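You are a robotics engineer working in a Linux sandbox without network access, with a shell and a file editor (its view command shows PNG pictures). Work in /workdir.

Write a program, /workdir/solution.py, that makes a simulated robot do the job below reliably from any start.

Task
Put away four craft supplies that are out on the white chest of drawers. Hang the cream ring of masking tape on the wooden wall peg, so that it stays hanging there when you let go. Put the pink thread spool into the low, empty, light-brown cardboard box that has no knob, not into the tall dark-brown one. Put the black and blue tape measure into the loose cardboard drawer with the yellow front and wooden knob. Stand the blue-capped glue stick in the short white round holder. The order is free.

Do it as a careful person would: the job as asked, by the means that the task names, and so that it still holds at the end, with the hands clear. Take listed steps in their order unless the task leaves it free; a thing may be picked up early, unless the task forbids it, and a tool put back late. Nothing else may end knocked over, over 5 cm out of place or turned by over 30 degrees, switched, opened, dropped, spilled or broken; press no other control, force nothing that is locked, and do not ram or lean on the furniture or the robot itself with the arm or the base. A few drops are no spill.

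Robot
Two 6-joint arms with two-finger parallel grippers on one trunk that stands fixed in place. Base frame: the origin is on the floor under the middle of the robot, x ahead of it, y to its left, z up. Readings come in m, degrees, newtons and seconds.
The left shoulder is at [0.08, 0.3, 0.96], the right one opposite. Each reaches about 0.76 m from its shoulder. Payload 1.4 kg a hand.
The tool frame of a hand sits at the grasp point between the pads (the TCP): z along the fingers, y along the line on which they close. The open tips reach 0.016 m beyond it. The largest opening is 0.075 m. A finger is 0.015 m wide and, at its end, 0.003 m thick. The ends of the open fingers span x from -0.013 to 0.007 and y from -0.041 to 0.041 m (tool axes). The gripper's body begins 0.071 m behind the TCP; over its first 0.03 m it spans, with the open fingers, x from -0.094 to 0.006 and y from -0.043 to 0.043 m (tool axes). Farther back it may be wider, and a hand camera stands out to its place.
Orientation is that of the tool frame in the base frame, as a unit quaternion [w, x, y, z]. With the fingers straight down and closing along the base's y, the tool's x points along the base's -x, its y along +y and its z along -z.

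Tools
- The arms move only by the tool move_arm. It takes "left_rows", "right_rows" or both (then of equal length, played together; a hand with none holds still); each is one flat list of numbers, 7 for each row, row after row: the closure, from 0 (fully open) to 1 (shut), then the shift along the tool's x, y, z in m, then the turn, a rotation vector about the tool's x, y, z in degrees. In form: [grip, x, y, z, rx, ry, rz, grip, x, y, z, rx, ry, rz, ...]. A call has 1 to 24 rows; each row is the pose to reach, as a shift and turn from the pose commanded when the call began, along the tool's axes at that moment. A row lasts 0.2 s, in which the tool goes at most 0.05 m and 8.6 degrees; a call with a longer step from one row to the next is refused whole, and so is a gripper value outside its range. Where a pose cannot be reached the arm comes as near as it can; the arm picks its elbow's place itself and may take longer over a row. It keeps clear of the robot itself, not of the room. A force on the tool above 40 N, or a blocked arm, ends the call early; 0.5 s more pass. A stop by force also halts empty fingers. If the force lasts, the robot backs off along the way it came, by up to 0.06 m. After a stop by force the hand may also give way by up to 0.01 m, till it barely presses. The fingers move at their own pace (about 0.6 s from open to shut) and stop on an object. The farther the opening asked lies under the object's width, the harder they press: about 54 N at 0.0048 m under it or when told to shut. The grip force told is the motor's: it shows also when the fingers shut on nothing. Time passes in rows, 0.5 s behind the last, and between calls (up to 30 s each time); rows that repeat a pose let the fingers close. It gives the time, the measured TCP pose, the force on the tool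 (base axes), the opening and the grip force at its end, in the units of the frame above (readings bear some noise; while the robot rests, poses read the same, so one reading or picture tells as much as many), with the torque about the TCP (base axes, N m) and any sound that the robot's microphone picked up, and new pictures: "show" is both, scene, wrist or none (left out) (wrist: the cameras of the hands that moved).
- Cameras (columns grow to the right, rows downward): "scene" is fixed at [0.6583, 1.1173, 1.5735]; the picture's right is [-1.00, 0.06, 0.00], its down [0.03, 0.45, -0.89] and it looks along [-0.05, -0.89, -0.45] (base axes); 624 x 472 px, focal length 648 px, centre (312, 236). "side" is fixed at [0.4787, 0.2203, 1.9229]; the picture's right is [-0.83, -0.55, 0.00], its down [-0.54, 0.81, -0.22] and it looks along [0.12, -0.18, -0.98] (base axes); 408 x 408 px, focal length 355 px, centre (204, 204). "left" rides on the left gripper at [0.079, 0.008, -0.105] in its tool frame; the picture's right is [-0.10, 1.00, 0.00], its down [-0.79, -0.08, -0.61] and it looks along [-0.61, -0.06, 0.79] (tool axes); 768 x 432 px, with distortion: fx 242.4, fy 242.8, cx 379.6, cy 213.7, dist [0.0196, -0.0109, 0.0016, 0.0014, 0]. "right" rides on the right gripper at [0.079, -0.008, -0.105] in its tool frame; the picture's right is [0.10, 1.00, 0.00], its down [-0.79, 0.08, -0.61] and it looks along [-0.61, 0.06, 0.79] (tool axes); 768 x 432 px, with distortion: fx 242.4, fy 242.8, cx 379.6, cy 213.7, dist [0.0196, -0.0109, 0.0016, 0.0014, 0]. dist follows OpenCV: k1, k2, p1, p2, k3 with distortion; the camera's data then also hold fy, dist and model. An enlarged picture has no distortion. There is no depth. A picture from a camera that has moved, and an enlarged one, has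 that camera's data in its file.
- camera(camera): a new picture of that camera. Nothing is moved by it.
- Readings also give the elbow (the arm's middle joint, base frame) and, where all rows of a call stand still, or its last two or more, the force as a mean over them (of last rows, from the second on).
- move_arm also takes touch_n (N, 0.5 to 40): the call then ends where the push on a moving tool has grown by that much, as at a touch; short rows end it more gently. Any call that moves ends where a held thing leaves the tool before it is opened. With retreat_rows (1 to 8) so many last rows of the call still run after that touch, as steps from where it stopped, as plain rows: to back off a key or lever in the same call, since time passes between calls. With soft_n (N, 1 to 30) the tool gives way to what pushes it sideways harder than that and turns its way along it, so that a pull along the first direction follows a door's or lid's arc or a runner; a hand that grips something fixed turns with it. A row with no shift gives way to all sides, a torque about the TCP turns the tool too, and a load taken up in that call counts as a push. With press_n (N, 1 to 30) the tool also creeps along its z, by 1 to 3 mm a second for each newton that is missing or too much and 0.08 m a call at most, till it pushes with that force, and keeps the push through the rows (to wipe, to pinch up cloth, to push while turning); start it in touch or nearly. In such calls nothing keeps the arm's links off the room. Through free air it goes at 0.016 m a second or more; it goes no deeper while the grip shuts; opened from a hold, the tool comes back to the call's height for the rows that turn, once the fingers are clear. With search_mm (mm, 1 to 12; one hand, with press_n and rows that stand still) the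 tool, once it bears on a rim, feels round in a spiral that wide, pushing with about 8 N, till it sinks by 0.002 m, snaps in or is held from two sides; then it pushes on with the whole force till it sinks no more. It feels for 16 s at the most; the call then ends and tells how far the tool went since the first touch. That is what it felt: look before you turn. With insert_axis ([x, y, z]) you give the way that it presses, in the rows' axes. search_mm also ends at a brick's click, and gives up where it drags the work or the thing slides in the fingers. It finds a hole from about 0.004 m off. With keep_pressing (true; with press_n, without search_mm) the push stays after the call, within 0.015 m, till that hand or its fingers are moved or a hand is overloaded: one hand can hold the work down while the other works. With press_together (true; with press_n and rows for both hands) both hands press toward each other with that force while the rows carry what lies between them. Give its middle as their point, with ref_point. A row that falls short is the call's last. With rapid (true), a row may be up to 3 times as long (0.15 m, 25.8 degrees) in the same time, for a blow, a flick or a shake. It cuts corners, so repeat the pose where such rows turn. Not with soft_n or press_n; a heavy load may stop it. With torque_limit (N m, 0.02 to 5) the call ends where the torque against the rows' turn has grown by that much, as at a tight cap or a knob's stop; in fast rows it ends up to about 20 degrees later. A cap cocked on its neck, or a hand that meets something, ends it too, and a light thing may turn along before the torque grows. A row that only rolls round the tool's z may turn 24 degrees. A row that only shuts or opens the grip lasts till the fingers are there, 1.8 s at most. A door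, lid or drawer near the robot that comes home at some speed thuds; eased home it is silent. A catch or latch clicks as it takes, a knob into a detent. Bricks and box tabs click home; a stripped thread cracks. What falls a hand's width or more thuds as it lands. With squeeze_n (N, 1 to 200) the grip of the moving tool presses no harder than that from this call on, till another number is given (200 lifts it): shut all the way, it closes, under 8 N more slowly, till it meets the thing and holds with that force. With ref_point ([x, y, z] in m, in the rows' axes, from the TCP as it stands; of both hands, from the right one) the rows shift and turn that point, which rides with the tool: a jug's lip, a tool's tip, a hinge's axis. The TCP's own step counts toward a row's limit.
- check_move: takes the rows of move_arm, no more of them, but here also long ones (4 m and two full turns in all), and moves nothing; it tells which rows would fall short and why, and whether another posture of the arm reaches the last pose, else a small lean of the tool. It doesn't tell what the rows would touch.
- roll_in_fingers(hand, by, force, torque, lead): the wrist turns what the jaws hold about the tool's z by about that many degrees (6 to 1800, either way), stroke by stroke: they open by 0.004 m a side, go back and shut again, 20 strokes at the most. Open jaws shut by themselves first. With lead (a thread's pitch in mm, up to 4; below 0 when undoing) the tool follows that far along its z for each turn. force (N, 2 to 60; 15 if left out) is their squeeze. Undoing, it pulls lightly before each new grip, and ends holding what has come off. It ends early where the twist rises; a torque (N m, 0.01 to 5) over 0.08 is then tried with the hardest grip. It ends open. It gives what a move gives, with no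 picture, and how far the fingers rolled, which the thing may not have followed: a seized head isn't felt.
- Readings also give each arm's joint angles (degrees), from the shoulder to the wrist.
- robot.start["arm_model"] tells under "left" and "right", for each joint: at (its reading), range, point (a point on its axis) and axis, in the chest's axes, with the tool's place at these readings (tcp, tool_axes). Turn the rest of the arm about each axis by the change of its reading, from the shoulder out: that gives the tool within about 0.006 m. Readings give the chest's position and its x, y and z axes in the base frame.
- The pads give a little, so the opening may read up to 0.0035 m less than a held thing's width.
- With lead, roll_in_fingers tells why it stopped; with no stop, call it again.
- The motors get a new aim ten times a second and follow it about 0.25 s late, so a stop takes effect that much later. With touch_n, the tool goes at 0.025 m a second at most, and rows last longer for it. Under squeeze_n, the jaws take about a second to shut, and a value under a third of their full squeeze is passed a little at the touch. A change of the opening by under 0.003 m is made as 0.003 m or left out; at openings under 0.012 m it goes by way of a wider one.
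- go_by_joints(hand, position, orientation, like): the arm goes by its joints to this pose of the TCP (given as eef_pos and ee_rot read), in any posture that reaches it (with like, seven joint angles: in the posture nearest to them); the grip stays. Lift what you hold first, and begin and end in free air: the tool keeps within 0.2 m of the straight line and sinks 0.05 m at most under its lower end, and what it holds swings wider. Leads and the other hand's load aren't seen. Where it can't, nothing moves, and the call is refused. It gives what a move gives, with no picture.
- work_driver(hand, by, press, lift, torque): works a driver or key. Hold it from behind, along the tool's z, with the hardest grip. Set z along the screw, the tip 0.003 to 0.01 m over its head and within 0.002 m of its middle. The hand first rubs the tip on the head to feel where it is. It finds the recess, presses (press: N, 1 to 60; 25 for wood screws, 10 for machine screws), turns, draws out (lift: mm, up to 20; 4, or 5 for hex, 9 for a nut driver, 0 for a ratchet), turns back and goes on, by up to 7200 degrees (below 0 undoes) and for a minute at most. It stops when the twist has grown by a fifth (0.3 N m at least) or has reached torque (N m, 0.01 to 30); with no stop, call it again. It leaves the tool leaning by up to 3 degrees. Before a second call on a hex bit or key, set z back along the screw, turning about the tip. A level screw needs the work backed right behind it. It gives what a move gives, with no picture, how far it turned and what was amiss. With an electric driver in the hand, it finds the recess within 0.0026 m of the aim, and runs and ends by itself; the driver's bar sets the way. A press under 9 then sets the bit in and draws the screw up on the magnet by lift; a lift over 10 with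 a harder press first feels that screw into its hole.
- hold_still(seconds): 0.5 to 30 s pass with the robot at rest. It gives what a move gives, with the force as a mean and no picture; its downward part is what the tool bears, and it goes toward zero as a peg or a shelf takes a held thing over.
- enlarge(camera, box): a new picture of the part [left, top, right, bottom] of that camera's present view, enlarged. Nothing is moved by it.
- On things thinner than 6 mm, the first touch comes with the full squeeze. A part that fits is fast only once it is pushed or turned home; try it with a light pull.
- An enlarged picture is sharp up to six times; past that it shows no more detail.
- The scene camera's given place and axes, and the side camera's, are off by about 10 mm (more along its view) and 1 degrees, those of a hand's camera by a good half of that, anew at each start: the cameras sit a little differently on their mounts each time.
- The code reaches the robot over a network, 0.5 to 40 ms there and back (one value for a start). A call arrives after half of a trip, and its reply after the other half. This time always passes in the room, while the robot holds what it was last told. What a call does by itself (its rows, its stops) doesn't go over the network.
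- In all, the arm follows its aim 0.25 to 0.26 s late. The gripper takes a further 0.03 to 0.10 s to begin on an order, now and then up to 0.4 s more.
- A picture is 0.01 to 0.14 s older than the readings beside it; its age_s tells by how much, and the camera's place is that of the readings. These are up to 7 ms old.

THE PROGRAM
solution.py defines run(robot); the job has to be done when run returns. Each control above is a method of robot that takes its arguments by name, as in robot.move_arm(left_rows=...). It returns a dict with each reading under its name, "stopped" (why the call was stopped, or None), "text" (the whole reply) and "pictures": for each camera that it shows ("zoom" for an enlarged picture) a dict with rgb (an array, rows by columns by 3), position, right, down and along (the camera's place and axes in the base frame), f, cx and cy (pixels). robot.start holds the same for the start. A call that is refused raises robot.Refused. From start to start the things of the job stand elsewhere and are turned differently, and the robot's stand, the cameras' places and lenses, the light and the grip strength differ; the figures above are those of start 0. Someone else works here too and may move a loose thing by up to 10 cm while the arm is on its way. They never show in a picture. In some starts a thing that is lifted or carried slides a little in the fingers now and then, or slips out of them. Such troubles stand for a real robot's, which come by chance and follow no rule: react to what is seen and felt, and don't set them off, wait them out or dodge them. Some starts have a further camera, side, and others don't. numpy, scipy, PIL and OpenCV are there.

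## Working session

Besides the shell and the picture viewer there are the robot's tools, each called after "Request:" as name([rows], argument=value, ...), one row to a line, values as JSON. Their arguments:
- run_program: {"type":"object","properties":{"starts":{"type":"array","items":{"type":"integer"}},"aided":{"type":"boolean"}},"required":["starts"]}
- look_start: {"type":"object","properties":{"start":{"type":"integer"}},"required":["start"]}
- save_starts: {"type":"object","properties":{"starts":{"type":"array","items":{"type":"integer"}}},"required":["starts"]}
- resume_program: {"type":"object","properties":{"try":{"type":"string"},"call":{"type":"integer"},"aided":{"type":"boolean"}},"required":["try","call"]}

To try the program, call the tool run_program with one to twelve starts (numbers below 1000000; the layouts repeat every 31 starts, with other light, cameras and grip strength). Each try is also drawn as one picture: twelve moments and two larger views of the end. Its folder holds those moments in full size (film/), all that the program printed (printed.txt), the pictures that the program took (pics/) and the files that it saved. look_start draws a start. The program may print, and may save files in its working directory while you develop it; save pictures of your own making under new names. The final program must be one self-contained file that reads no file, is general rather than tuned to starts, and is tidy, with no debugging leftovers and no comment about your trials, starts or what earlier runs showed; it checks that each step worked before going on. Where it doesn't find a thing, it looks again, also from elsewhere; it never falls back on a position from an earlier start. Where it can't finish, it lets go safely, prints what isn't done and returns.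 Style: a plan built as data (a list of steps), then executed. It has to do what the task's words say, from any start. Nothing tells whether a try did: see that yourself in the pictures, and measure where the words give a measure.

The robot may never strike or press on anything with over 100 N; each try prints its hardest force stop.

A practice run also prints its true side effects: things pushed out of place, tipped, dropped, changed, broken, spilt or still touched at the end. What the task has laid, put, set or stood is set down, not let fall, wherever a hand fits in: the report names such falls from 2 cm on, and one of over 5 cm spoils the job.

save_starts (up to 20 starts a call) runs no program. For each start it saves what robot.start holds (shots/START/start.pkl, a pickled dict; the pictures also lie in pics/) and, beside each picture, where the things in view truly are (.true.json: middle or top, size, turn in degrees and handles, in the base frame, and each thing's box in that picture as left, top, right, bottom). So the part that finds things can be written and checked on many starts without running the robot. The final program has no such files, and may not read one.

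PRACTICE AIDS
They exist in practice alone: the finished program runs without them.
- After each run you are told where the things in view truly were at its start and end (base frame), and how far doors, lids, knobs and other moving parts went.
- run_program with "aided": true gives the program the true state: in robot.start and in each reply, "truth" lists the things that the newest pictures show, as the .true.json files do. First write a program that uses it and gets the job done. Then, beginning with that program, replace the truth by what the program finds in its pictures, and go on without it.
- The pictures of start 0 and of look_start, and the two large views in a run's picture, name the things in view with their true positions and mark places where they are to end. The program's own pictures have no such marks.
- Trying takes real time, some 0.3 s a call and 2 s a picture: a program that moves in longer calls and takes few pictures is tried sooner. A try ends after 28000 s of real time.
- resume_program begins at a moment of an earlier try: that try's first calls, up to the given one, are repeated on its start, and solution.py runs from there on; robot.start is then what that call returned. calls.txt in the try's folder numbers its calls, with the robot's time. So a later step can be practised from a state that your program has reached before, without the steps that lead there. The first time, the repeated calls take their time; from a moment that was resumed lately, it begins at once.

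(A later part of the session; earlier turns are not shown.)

```bash
cd /workdir && sed -n 1,600p solution.py
```

```text
"""Put away four craft supplies with a two-armed robot.

Everything is seen through the hand cameras.  Shape models of the chest, the things on it
and the robot's own fingers are matched to every picture, which tells both where the things
are and where the hand truly is.  Grasps and paths are planned against the same models.
"""
import functools
import itertools
import operator
from dataclasses import astuple, dataclass

import cv2
import numpy as np
from scipy import ndimage
from scipy.spatial import ConvexHull
from scipy.spatial.transform import Rotation

MM = 0.001
DEG = np.pi / 180
X, Y, Z = np.eye(3)
HANDS = ('left', 'right')
RANDOM = np.random.default_rng(0)


# ---------------------------------------------------------------------------------------------
# Geometry: poses are 4 x 4 matrices, alone or in stacks
# ---------------------------------------------------------------------------------------------

def pose(place=(0, 0, 0), turn=(0, 0, 0)):
    """The pose at `place`, turned by the rotation vector `turn`."""
    place, turn = np.broadcast_arrays(np.asarray(place, float), np.asarray(turn, float))
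    T = np.zeros(place.shape[:-1] + (4, 4))
    T[..., :3, :3] = Rotation.from_rotvec(turn.reshape(-1, 3).copy()).as_matrix().reshape(turn.shape + (3,))
    T[..., :3, 3] = place
    T[..., 3, 3] = 1
    return T


def turned(axis, angle):
    return pose(turn=np.multiply.outer(angle, axis))


def shifted(T, shift):
    return pose(shift) @ T


def frame(place, *axes):
    T = pose(place)
    T[:3, :3] = Rotation.from_matrix(np.column_stack(axes)).as_matrix()
    return T


def inv(T):
    result = T.copy()
    result[..., :3, :3] = np.swapaxes(T[..., :3, :3], -1, -2)
    result[..., :3, 3:] = -result[..., :3, :3] @ T[..., :3, 3:]
    return result


def apply(T, points):
    return points @ np.swapaxes(T[..., :3, :3], -1, -2) + T[..., None, :3, 3]


def place_of(T):
    return T[..., :3, 3]


def turn_of(T):
    return Rotation.from_matrix(T[..., :3, :3].reshape(-1, 3, 3)).as_rotvec().reshape(place_of(T).shape)


def norm(v):
    return np.linalg.norm(v, axis=-1)


def unit(v):
    return v / np.maximum(norm(v), 1e-12)[..., None]


def dot(a, b):
    return (a * b).sum(-1)


def angle_about(axis, a, b):
    """The turn about `axis` that takes the direction of `a` to that of `b`."""
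    return np.arctan2(dot(axis, np.cross(a, b)), dot(a, b) - dot(a, axis) * dot(b, axis))


def evolve(cost, guesses, stages, keep=30, brood=400, batch=150):
    """Minimises cost(guesses, stage) by breeding from the best guesses, once for each stage."""
    for stage in stages:
        costs = np.concatenate([cost(guesses[i:i + batch], stage) for i in range(0, len(guesses), batch)])
        order = np.argsort(costs)[:keep]
        best = guesses[order]
        spread = RANDOM.normal(size=(brood, len(best))) @ (best - best.mean(0)) / np.sqrt(len(best))
        offspring = RANDOM.choice(best, brood) + spread * RANDOM.uniform(0.1, 1.2, (brood, 1))
        guesses = np.vstack([best, offspring])
    return best[0], costs[order[0]]


# ---------------------------------------------------------------------------------------------
# Shapes: convex parts, which may be hollow
# ---------------------------------------------------------------------------------------------

class Hull:
    """A convex polyhedron with its face planes and sample points along its edges."""

    def __init__(self, corners):
        self.corners = np.asarray(corners, float)
        hull = ConvexHull(self.corners)
        self.planes = np.unique(hull.equations.round(7), axis=0)
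        spacing = np.clip(norm(np.ptp(self.corners, axis=0)) / 60, 1.5 * MM, 5 * MM)
        samples = []
        for i, (corner_ids, others) in enumerate(zip(hull.simplices, hull.neighbors)):
            for k, j in enumerate(others):
                n1, n2 = hull.equations[i, :3], hull.equations[j, :3]
                if i < j and n1 @ n2 < 0.9999:
                    a, b = self.corners[np.delete(corner_ids, k)]
                    count = int(np.ceil(norm(b - a) / spacing))
                    along = unit(b - a)
                    samples += [(a + (b - a) * (s + 0.5) / count, along, n1, n2) for s in range(count)]
        self.edges = np.array(samples)

    def distance(self, points):
        return (points @ self.planes[:, :3].T + self.planes[:, 3]).max(-1)

    def beyond_walls(self, points):
        walls = self.planes[np.abs(self.planes[:, 2]) < 0.01]
        return (points @ walls[:, :3].T + walls[:, 3]).max(-1, initial=-1)

    def span(self, origin, rays):
        """Where rays enter and leave the hull; those that miss it leave before they enter."""
        slope = rays @ self.planes[:, :3].T
        slope[slope == 0] = 1e-12
        t = -(self.planes[:, :3] @ origin + self.planes[:, 3]) / slope
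        return np.where(slope < 0, t, 0).max(1), np.where(slope > 0, t, np.inf).min(1)


class Part:
    """A convex piece of one colour, less a convex cavity that is lined with another."""

    def __init__(self, colour, corners, cavity=None, lining=None):
        self.colour, self.lining = colour, lining or colour
        self.outer = Hull(corners)
        self.cavity = None if cavity is None else Hull(cavity)
        self.low, self.high = self.outer.corners.min(0), self.outer.corners.max(0)
        self.centre = (self.low + self.high) / 2
        self.radius = norm(self.outer.corners - self.centre).max()

    def distance(self, points):
        """Distance of points from the part, negative inside it; a cavity's floor is left out."""
        def past_edge(sideways, upward):
            return np.hypot(sideways.clip(0), upward.clip(0)) + np.maximum(sideways, upward).clip(None, 0)
        above, outside = points[:, 2] - self.high[2], self.outer.beyond_walls(points)
        distance = np.maximum(self.outer.distance(points), past_edge(outside, above))
        return np.maximum(distance, past_edge(-self.cavity.beyond_walls(points), above)) if self.cavity else distance

    def hit(self, origin, rays):
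        """How far each ray gets (infinite for a miss) and whether it ends on the lining."""
        near, far = self.outer.span(origin, rays)
        lined = np.zeros(len(rays), bool)
        if self.cavity:
            enter, leave = self.cavity.span(origin, rays)
            lined = (enter < leave) & (enter < near + 0.1 * MM) & (leave > near)
            near = np.where(lined, leave, near)
        return np.where(near < far - 0.1 * MM, near, np.inf), lined

    def outline(self, eye):
        """Edge samples (point, direction) that may show from `eye`: silhouettes and sharp edges."""
        e = self.outer.edges
        sight = eye - e[:, 0]
        front1, front2 = dot(sight, e[:, 2]) > 0, dot(sight, e[:, 3]) > 0
        edges = e[(front1 != front2) | (front1 & (dot(e[:, 2], e[:, 3]) < 0.5))]
        if self.cavity:
            e = self.cavity.edges
            edges = np.concatenate([edges, e[dot(e[:, 2], e[:, 3]) < 0.5]])
        return edges[:, :2]


def prism(outline, bottom, top):
    """Corners, in metres, of an upright prism given in millimetres."""
    return np.array([(x, y, z) for z in (bottom, top) for x, y in outline]) * MM


def circle(diameter, x=0, y=0, sides=32):
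    angles = np.arange(sides) * 2 * np.pi / sides
    return np.column_stack([np.cos(angles), np.sin(angles)]) * diameter / 2 + (x, y)


def oblong(length, width, x=0, y=0):
    return np.array([(-1, -1), (1, -1), (1, 1), (-1, 1)]) * (length / 2, width / 2) + (x, y)


def open_box(colour, length, width, height, wall):
    return Part(colour, prism(oblong(length, width), 0, height),
                prism(oblong(length - 2 * wall, width - 2 * wall), wall, height))


def cup(colour, diameter, height, wall, lining=None, floor=None):
    return Part(colour, prism(circle(diameter), 0, height),
                prism(circle(diameter - 2 * wall), wall if floor is None else floor, height), lining)


def block(colour, x, y, z):
    """A block between the bounds x, y and z, in metres."""
    return Part(colour, list(itertools.product(x, y, z)))


def lathed(colour, *profile, sides=20):
    """A round part whose profile is given as pairs of height and diameter, in millimetres."""
    return Part(colour, [(x * MM, y * MM, z * MM) for z, diameter in profile for x, y in circle(diameter, sides=sides)])


def edgeless(part):
    """A part that shows by its colour alone."""
    part.outer.edges = part.outer.edges[:0]
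    return part


def moved(T, part):
    return Part(part.colour, apply(T, part.outer.corners))


# ---------------------------------------------------------------------------------------------
# What things look like.  Each shape has its origin in the middle of its foot.
# ---------------------------------------------------------------------------------------------

def finger(side):
    """One finger's parts in the tool frame, with the jaws shut."""
    def section(z, back, inner, outer):
        return [(x * MM, side * y * MM, z * MM) for x in (back, 7) for y in (inner, outer)]
    cuts = [section(16, -6, 0.1, 2.1), section(-12, -30, 0.75, 7), section(-55, -69, 3.9, 25)]
    return [Part('black', cuts[0] + cuts[1]), Part('black', cuts[1] + cuts[2])]


def chest_top():
    """The top of the chest, with the only two edges that stand out sharply: the front and the left."""
    top = block('white', (0, CHEST_DEPTH), (-CHEST_WIDTH, 0), (-0.5 * MM, 0))
    top.outer.edges = top.outer.edges[(top.outer.edges[:, 0, :2] == 0).any(1)]
    return top


def rings(diameter, *heights):
    return np.array([(x, y, z) for z in heights for x, y in circle(diameter, sides=8)]) * MM


def lying(half_width, half_height, axis=Y):
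    return pose(Z * half_width * MM, axis * 90 * DEG) @ pose(-Z * half_height * MM)


@dataclass
class Kind:
    parts: list
    mark: str                # its most telling colour
    marks: np.ndarray        # points at which that colour shows from above
    repeats: int = 0         # the turn in degrees after which it looks the same; 0 if it is round
    toppled: tuple = ()      # the poses in which it can rest besides upright
    proof: str = None        # the colour that must show too, where a shadow could pass for the first

    def __post_init__(self):
        self.corners = np.vstack([part.outer.corners for part in self.parts])
        self.centre = (self.corners.min(0) + self.corners.max(0)) / 2
        self.skin = thinned(np.vstack([part.outer.edges[:, 0] for part in self.parts]), 8 * MM)


def thinned(points, spacing):
    return points[np.unique((points / spacing).round(), axis=0, return_index=True)[1]]


CHEST_HEIGHT, CHEST_DEPTH, CHEST_WIDTH = 0.84, 0.474, 0.9
MEASURE_OUTLINE = np.vstack([circle(67, 0, 33)[:17], [(-34, 4), (-30, 0), (30, 0), (34, 4)]])
ON_EDGE = turned(X, 90 * DEG)
DOWEL = pose(-4 * MM * X, -82 * DEG * Y)      # on the peg's plate; its z points to the tip, which is raised a little
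KINDS = {
    'spool': Kind([lathed('pink', (4, 26.5), (36, 26.5)), lathed('grey', (0, 30), (4, 30)),
                   lathed('grey', (36, 30), (40, 30))],
                  'pink', rings(10, 10, 22), toppled=(lying(15, 20),)),
    'glue': Kind([lathed('blue', (60.5, 24), (94, 24), (97.5, 18)), lathed('grey', (0, 24), (60.5, 24)),
                  lathed('blue', (16.3, 24.2), (19.7, 24.2))],
                 'blue', rings(12, 70, 88), toppled=(lying(12, 48),)),
    'measure': Kind([Part('black', apply(ON_EDGE, prism(MEASURE_OUTLINE, -15, 15))),
                     Part('blue', apply(ON_EDGE, prism(circle(54, 0, 34, 24), -16, 16))),
                     edgeless(Part('black', apply(ON_EDGE, prism(oblong(34, 24, 0, 34), -16.3, 16.3))))],
                    'black', rings(40, 30, 55) * (1, 0.3, 1), 180, (lying(16, 33, X),), 'blue'),
    'ring': Kind([cup('cream', 112, 25, 18, 'buff', floor=0)], 'cream', rings(96, 12, 24)),
    'tumbler': Kind([cup('sky', 70, 130, 3)], 'sky', rings(50, 20, 110)),
    'holder': Kind([cup('grey', 72, 95, 3, 'card')], 'card', rings(48, 95)),
    'tall box': Kind([open_box('brown', 95, 70, 108, 6)], 'brown', rings(55, 15, 60), 180),
    'drawer': Kind([open_box('card', 104, 77.5, 53.5, 2.5), Part('yellow', prism(oblong(1, 80, 52.5), 0, 55)),
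                    moved(pose((0.053, 0, 0.0275), Y * 90 * DEG), lathed('tan', (0, 6), (11, 14), (16, 8), sides=12))],
                   'card', rings(65, 8, 45), 360),
    'box': Kind([open_box('tan', 100, 80, 50, 2.5)], 'tan', rings(65, 8, 45), 180),
    'stamp': Kind([Part('wood', prism(oblong(59, 29), 3, 16)), lathed('wood', (10, 15), (48, 12), sides=12),
                   lathed('wood', (30, 6), (56, 26), (64, 29), (72, 24), (77, 12), sides=12)],
                  'wood', rings(14, 15, 62), 180),
    'peg': Kind([Part('wood', prism(oblong(8, 60), -50, 50)), moved(DOWEL, lathed('wood', (0, 12), (87, 12), sides=16))],
                'wood', apply(turned(Y, 90 * DEG), rings(50, 0)) * (1, 1, 1.6)),
}
LANDMARKS = ('glue', 'ring', 'tumbler', 'peg')      # the things that nothing else resembles
FINGERS = {'finger+': 1, 'finger-': -1}
SHAPES = {name: kind.parts for name, kind in KINDS.items()}
SHAPES.update({name: finger(side) for name, side in FINGERS.items()})
SHAPES['palm'] = [block('black', (-0.095, 0.007), (-0.045, 0.045), (-0.095, -0.058))]
SHAPES['chest'] = [chest_top()]


# ---------------------------------------------------------------------------------------------
# Pictures and colours
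# ---------------------------------------------------------------------------------------------

# A pixel's tone is its brightness, warmth (red against blue) and tint (magenta against green),
# in hundredths of a logarithm, taken against the lit chest top.  Shade is warmer than light, so
# each colour is a curve: rows of brightness, warmth, tint and scatter, from dark to bright.
COLOURS = {
    'white': [(-30, 0, 0, 2), (30, 0, 0, 2)],
    'grey': [(-210, 7, -1, 3.5), (-80, 6, -0.5, 2.5), (30, 1, -0.5, 2)],
    'cream': [(-180, 15, -4, 4), (-100, 14, -4.5, 3.5), (-40, 9.5, -4, 2), (30, 6.5, -3, 1.7)],
    'tan': [(-250, 32, -10, 10), (-190, 39, -10, 8), (-140, 33, -9, 4), (-20, 32, -11, 2.5)],
    'card': [(-320, 10, 0, 9), (-240, 27, -4, 8), (-160, 28, -6, 5), (-110, 25.5, -6.5, 3.5), (-20, 24, -7, 2.5)],
    'buff': [(-260, 22, -4, 6), (-160, 22, -5, 5), (-110, 17, -4, 3), (-60, 17, -4, 2.5)],
    'yellow': [(-210, 37, -20, 6), (-120, 41, -22, 4), (-20, 39, -23, 3)],
    'blue': [(-260, -25, 8, 9), (-160, -35, 11, 7), (-70, -42, 12, 9), (-20, -30, 10, 10)],
    'sky': [(-160, -1, -2, 3), (-120, -3, -2, 3), (-70, -10, -2, 3), (10, -10, -2, 2)],
    'pink': [(-260, 19, 22, 8), (-160, 19, 29, 6), (-30, 16, 36, 5)],
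    'black': [(-320, 4, 1, 6), (-220, 6, 1, 4.5), (-100, 1, 1, 2.5)],
    'brown': [(-200, 42, -6, 5), (-70, 45, -4, 3)],
    'wood': [(-210, 32, -5, 5), (-120, 34, -4, 4), (-20, 36, -6, 4.5)],
}
COLOUR_NAMES = list(COLOURS)
TONES = np.float32([[1 / 3, 1 / 2, 1 / 2], [1 / 3, 0, -1], [1 / 3, -1 / 2, 1 / 2]]) * 100
OPPONENTS = np.float32([[1.5, 0, 1 / 3], [-1.5, -1.5, 1 / 3], [0, 1.5, 1 / 3]])
NOTHING = -1
QUARTER_TURN = np.array([[0, 1], [-1, 0]])


def sample(image, pixels):
    """The image's values at pixel positions of any shape; beyond the border, the border's."""
    flat = pixels.reshape(-1, 2).astype(np.float32)
    padded = np.zeros((len(flat) // 1024 + 1, 1024, 2), np.float32)
    padded.reshape(-1, 2)[:len(flat)] = flat
    values = cv2.remap(image, padded, None, cv2.INTER_LINEAR, borderMode=cv2.BORDER_REPLICATE)
    return values.reshape(-1, *image.shape[2:])[:len(flat)].reshape(pixels.shape[:-1] + image.shape[2:])


def burnt_out(rgb):
    """The pixels that may be overexposed.  The level at which that sets in differs between pictures."""
    blue, least = (level > max(0.975 * np.percentile(level, 99.5), 215) for level in (rgb[..., 2], rgb.min(-1)))
    return blue | least


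def misfit(index, tone):
    """How far the warmth and tint of tones lie from a colour's curve, and the scatter that is usual there."""
    levels, *curves = np.transpose(COLOURS[COLOUR_NAMES[index]])
    warmth, tint, scatter = (np.interp(tone[..., 0], levels, curve) for curve in curves)
    return tone[..., 1] - warmth, tone[..., 2] - tint, scatter


def rough_white(pictures):
    """A camera's colour cast, from the coolest of the bright greys in its pictures: the lit chest top."""
    blurred = [cv2.blur(data['rgb'], (5, 5))[::3, ::3] + 1.0 for data in pictures]
    rgb = np.vstack([rgb[~burnt_out(rgb)] for rgb in blurred])
    warmth = np.log(rgb[:, 0] / rgb[:, 2])
    grey = np.abs(warmth) < 0.3
    grey &= rgb.min(1) > 0.6 * np.percentile(rgb[grey], 98)
    white = rgb[grey & (np.abs(warmth - np.percentile(warmth[grey], 15)) < 0.02)].mean(0)
    return np.float32(white / white.mean())


class Picture:
    """A picture freed of distortion and colour cast."""

    def __init__(self, data, white):
        self.focal = np.array([data['f'], data.get('fy', data['f'])])
        self.centre = np.array([data['cx'], data['cy']]) - 0.5
        rgb = np.asarray(data['rgb'], np.float32)
        self.size = np.array(rgb.shape[1::-1])
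        if 'dist' in data:
            K = np.vstack([np.column_stack([np.diag(self.focal), self.centre]), Z])
            maps = cv2.initUndistortRectifyMap(K, np.asarray(data['dist'], float), None, K, tuple(self.size), cv2.CV_32FC1)
            rgb = cv2.remap(rgb, *maps, cv2.INTER_CUBIC, borderMode=cv2.BORDER_REPLICATE).clip(0, 255)
        rgb = cv2.GaussianBlur(rgb, (0, 0), 0.6)
        balanced = np.where(burnt_out(rgb)[..., None], rgb.mean(-1, keepdims=True), rgb / white) + 10
        self.tone = np.log(balanced / 230) @ TONES
        self.level = cv2.GaussianBlur(balanced.mean(-1), (0, 0), 1)
        dx, dy = (cv2.Sobel(rgb @ OPPONENTS, cv2.CV_32F, i, 1 - i, scale=1 / 8) for i in (1, 0))
        self.structure = np.dstack([dot(dx, dx), 2 * dot(dx, dy), dot(dy, dy)])
        self.maps = {}

    def colour_map(self, index, blur):
        """How well pixels agree with a colour, from 0 to 255; of a blurred map every blur-th is kept."""
        if (index, blur) not in self.maps:
            if blur:
                agreement = cv2.GaussianBlur(self.colour_map(index, 0), (0, 0), blur)[::blur, ::blur]
            else:
                brightness, curve = self.tone[..., 0], COLOURS[COLOUR_NAMES[index]]
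                warmth, tint, scatter = misfit(index, self.tone)
                off = (warmth ** 2 + 3 * tint ** 2) / (2.2 * scatter) ** 2
                off += ((brightness - brightness.clip(curve[0][0], curve[-1][0])) / 20) ** 2
                agreement = 255 / (1 + off ** 1.5) + 0.5
            self.maps[index, blur] = agreement.astype(np.uint8)
        return self.maps[index, blur]

    def colour(self, index, pixels, blur):
        """How well pixels agree with a colour, from 0 to 1."""
        return sample(self.colour_map(index, blur), pixels / max(blur, 1)) / np.float32(255)

    def agreement(self, colours, pixels, blur=0):
        """Agreement of pixels (first axis: as `colours`) with their colours; 0 for NOTHING."""
        result = np.zeros(pixels.shape[:-1], np.float32)
        for index in np.unique(colours[colours != NOTHING]):
            result[colours == index] = self.colour(index, pixels[colours == index], blur)
        return result

    def colouring(self, bodies, name, outline):
        """The colours that a body should show at pixels spread over it, and the agreement with them."""
        low, high = outline.min(0), outline.max(0)
        pixels = np.mgrid[low[0]:high[0]:20j, low[1]:high[1]:20j].reshape(2, -1).T
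        around = pixels + np.array([(0, 0), (-1, -1), (-1, 1), (1, -1), (1, 1)])[:, None]
        _, colours, owners = (a.reshape(5, -1) for a in cast(bodies, self.rays(around.reshape(-1, 2))))
        within = ((owners == list(bodies).index(name)) & (colours == colours[0])).all(0)
        return np.column_stack([colours[0], self.agreement(colours[0], pixels)])[within]

    def leftover_cast(self, bodies):
        """For pixels on the things among the bodies: by how much their tone is off."""
        pixels = np.mgrid[:self.size[0]:3, :self.size[1]:3].reshape(2, -1).T
        _, colours, owners = cast(bodies, self.rays(pixels))
        colours[~np.isin(np.array([*bodies, ''])[owners], list(KINDS))] = NOTHING
        tone = sample(self.tone, pixels)
        return np.vstack([np.column_stack(misfit(index, tone[colours == index])[:2]) for index in range(len(COLOURS))])

    def contrast(self, pixels, direction):
        """How fast the picture changes at pixels along directions."""
        dx, dy = np.moveaxis(direction, -1, 0)
        return np.sqrt(np.maximum(dot(sample(self.structure, pixels), np.stack([dx * dx, dx * dy, dy * dy], -1)), 0))

    def project(self, local):
        """Pixels of points given in the camera's frame."""
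        return local[..., :2] / np.maximum(local[..., 2:], 1e-3) * self.focal + self.centre

    def rays(self, pixels):
        flat = (pixels - self.centre) / self.focal
        return unit(np.concatenate([flat, np.ones_like(flat[..., :1])], -1))

    def shows(self, pixels, border=4):
        return ((pixels > border) & (pixels < self.size - 1 - border)).all(-1)


def cast(bodies, rays):
    """Casts rays from the camera at bodies, given by name with their poses in the camera's frame.

    Gives for each ray the distance, the colour and the index of the body that it meets.
    """
    depth, colour, owner = np.full(len(rays), np.inf), np.full(len(rays), NOTHING), np.full(len(rays), NOTHING)
    for index, (name, T) in enumerate(bodies.items()):
        origin, local = place_of(inv(T)), rays @ T[:3, :3]
        for part in SHAPES[name]:
            toward = part.centre - origin
            ahead = np.maximum(local @ toward, 0)
            near = np.flatnonzero(toward @ toward - ahead ** 2 < part.radius ** 2)
            if len(near):
                distance, lined = part.hit(origin, local[near])
                closer = distance < depth[near]
                near = near[closer]
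                depth[near], owner[near] = distance[closer], index
                colour[near] = np.where(lined[closer], COLOUR_NAMES.index(part.lining), COLOUR_NAMES.index(part.colour))
    return depth, colour, owner


class Outline:
    """The edges that the wanted bodies should show in a picture, as sample points."""

    def __init__(self, picture, bodies, wanted):
        self.picture = picture
        found = [(name, part.outline(place_of(inv(bodies[name])))) for name in wanted for part in SHAPES[name]]
        owner = np.concatenate([np.full(len(edges), list(bodies).index(name)) for name, edges in found])
        own = np.concatenate([edges for _, edges in found])
        T = np.array(list(bodies.values()))[owner]
        local, along = np.einsum('nij,nkj->kni', T[:, :3, :3], own)
        local += place_of(T)
        pixel = picture.project(local)
        tangent = unit(picture.project(local + 1e-5 * along) - pixel)
        cells = np.column_stack([pixel // 3, np.abs(tangent[:, 0]) > 0.7, owner])
        keep = np.unique(cells, axis=0, return_index=True)[1]
        self.whole = dict(zip(bodies, np.bincount(owner[keep], minlength=len(bodies))))
        keep = keep[(local[keep, 2] > 0.02) & picture.shows(pixel[keep])]
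        keep = keep[cast(bodies, unit(local[keep]))[0] > norm(local[keep]) - 2.5 * MM]
        normal = tangent[keep] @ QUARTER_TURN
        sides = pixel[keep, None] + np.array([[-2], [2]]) * normal[:, None]
        _, colours, owners = (a.reshape(-1, 2) for a in cast(bodies, picture.rays(sides.reshape(-1, 2))))
        mine = owners == owner[keep, None]
        flip, real = ~mine[:, 0], mine.any(1)
        normal[flip], colours[flip] = -normal[flip], colours[flip, ::-1]
        keep = keep[real]
        self.owner = np.array(list(bodies))[owner[keep]]
        self.point, self.pixel, self.depth = own[keep, 0], pixel[keep], local[keep, 2]
        self.normal, (self.inside, outside) = normal[real], colours[real].T
        self.ending = np.where(self.inside != outside, self.inside, NOTHING)

    def __len__(self):
        return len(self.owner)

    def pixels(self, bodies):
        """Where the points show (points, guesses, 2) for stacks of guessed poses of the bodies."""
        local = np.zeros((len(next(iter(bodies.values()))), len(self), 3))
        for name in set(self.owner):
            local[:, self.owner == name] = apply(bodies[name], self.point[self.owner == name])
        return self.picture.project(local).swapaxes(0, 1)

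    def boundary(self, pixels, blur):
        """How well each point's colour ends there, for points put at pixels (points, guesses, 2)."""
        step = self.normal[:, None] * max(blur, 1.5)
        within, beyond = (self.picture.agreement(self.ending, pixels + s, blur) for s in (-step, step))
        return (within - beyond) * self.picture.shows(pixels, 0)

    def match(self, tolerance):
        """For each point the picture's most likely edge: its offset along the normal, and a weight."""
        picture, normal = self.picture, self.normal[:, None]
        steps = np.arange(-9, 10)
        pixels = self.pixel[:, None] + steps[:, None] * normal
        across = picture.contrast(pixels, normal)
        along = picture.contrast(pixels, normal @ QUARTER_TURN)
        clean = np.maximum((across - along) / sample(picture.level, pixels) - 0.008, 0)
        suit = clean / (clean + 0.04) * picture.shows(pixels, 2)
        suit *= np.maximum(*(picture.agreement(self.inside, pixels - k * normal) for k in (1.5, 2.5)))
        suit *= 1 - 0.6 * picture.agreement(self.ending, pixels + 2.5 * normal)
        before, here, after = across[:, :-2], across[:, 1:-1], across[:, 2:]
        offset = steps[1:-1] + 0.5 * (before - after) / np.minimum(before - 2 * here + after, -1e-9)
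        width = tolerance * self.blur()[:, None]
        weight = suit[:, 1:-1] * ((here > before) & (here >= after)) * np.exp(-0.5 * (offset / width) ** 2)
        best = np.arange(len(self)), weight.argmax(1)
        return offset[best].clip(-9, 9), weight[best]

    def blur(self):
        """How far off a true edge may lie, in pixels, through the picture's and the shape's flaws."""
        return np.hypot(0.8, 0.6 * MM * self.picture.focal[0] / self.depth)


# ---------------------------------------------------------------------------------------------
# The arms
# ---------------------------------------------------------------------------------------------

JOINTS = [0, 1, 3, 4, 5, 6]      # where the six real joints stand in the robot's lists
LEAST_BEND = 18 * DEG            # of the elbow
JAW_SPAN = 0.075


class Arm:
    """An arm's kinematics in the base frame.  A posture is its six joint angles."""

    def __init__(self, start, hand):
        model = start['arm_model'][hand]
        trunk = frame(start['chest position'], *start['chest axes'])
        self.at, self.limits = (np.radians(model[key])[JOINTS] for key in ('at', 'range'))
        self.points = apply(trunk, np.array(model['point'])[JOINTS])
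        self.axes = unit(np.array(model['axis'])[JOINTS]) @ trunk[:3, :3].T
        self.tool = trunk @ frame(model['tcp'], *model['tool_axes'])
        self.wrist = self.points[5] + self.axes[5] * ((self.points[4] - self.points[5]) @ self.axes[5])
        self.straight = self.at[2] - angle_about(self.axes[2], *np.diff(self.points[1:4], axis=0))

    def joint(self, index, change):
        T = turned(self.axes[index], change)
        T[..., :3, 3] = self.points[index] - T[..., :3, :3] @ self.points[index]
        return T

    def links(self, posture):
        """How each link has moved since the start."""
        return list(itertools.accumulate((self.joint(i, posture[..., i] - self.at[i]) for i in range(6)), np.matmul))

    def tool_at(self, posture):
        return self.links(posture)[-1] @ self.tool

    def posture_for(self, tool):
        """The posture that gives a tool pose, and its freedom: the angle left to the nearest limit."""
        def carried(T, point):
            return T[..., :3, :3] @ point + place_of(T)
        points, axes = self.points, self.axes
        motion = tool @ inv(self.tool)
        swing = angle_about(axes[0], self.wrist - points[0], carried(motion, self.wrist) - points[0])
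        motion = self.joint(0, -swing) @ motion
        pointing = motion[..., :3, :3] @ axes[5]
        wrist_axis = unit(np.cross(axes[3], pointing)) * np.sign(np.cross(axes[3], axes[5]) @ axes[4])
        pitch = angle_about(axes[3], axes[4], wrist_axis)
        reach = carried(motion, self.wrist) - points[1] - carried(turned(axes[3], pitch), self.wrist - points[3])
        upper, fore = points[2] - points[1], points[3] - points[2]
        cosine = (dot(reach, reach) - upper @ upper - fore @ fore) / (2 * norm(upper) * norm(fore))
        bend = np.arccos(cosine.clip(-1, 1))
        elbow = self.straight + bend - self.at[2]
        shoulder = angle_about(axes[1], upper + carried(turned(axes[2], elbow), fore), reach)
        hand = turned(axes[3], -pitch) @ motion
        wave = angle_about(axes[4], axes[5], hand[..., :3, :3] @ axes[5])
        roll = angle_about(axes[5], axes[4], (turned(axes[4], -wave) @ hand)[..., :3, :3] @ axes[4])
        posture = self.at + np.stack([swing, shoulder, elbow, pitch - shoulder - elbow, wave, roll], -1)
        posture = (posture + np.pi) % (2 * np.pi) - np.pi
        freedom = np.minimum(posture - self.limits[:, 0], self.limits[:, 1] - posture).min(-1)
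        return posture, np.minimum(freedom, bend - LEAST_BEND - np.maximum(cosine - 1, 0))


# ---------------------------------------------------------------------------------------------
# The world as the robot believes it to be.  Its frame has the origin at the front left corner
# of the chest top, x toward the wall, y to the left and z up.
```

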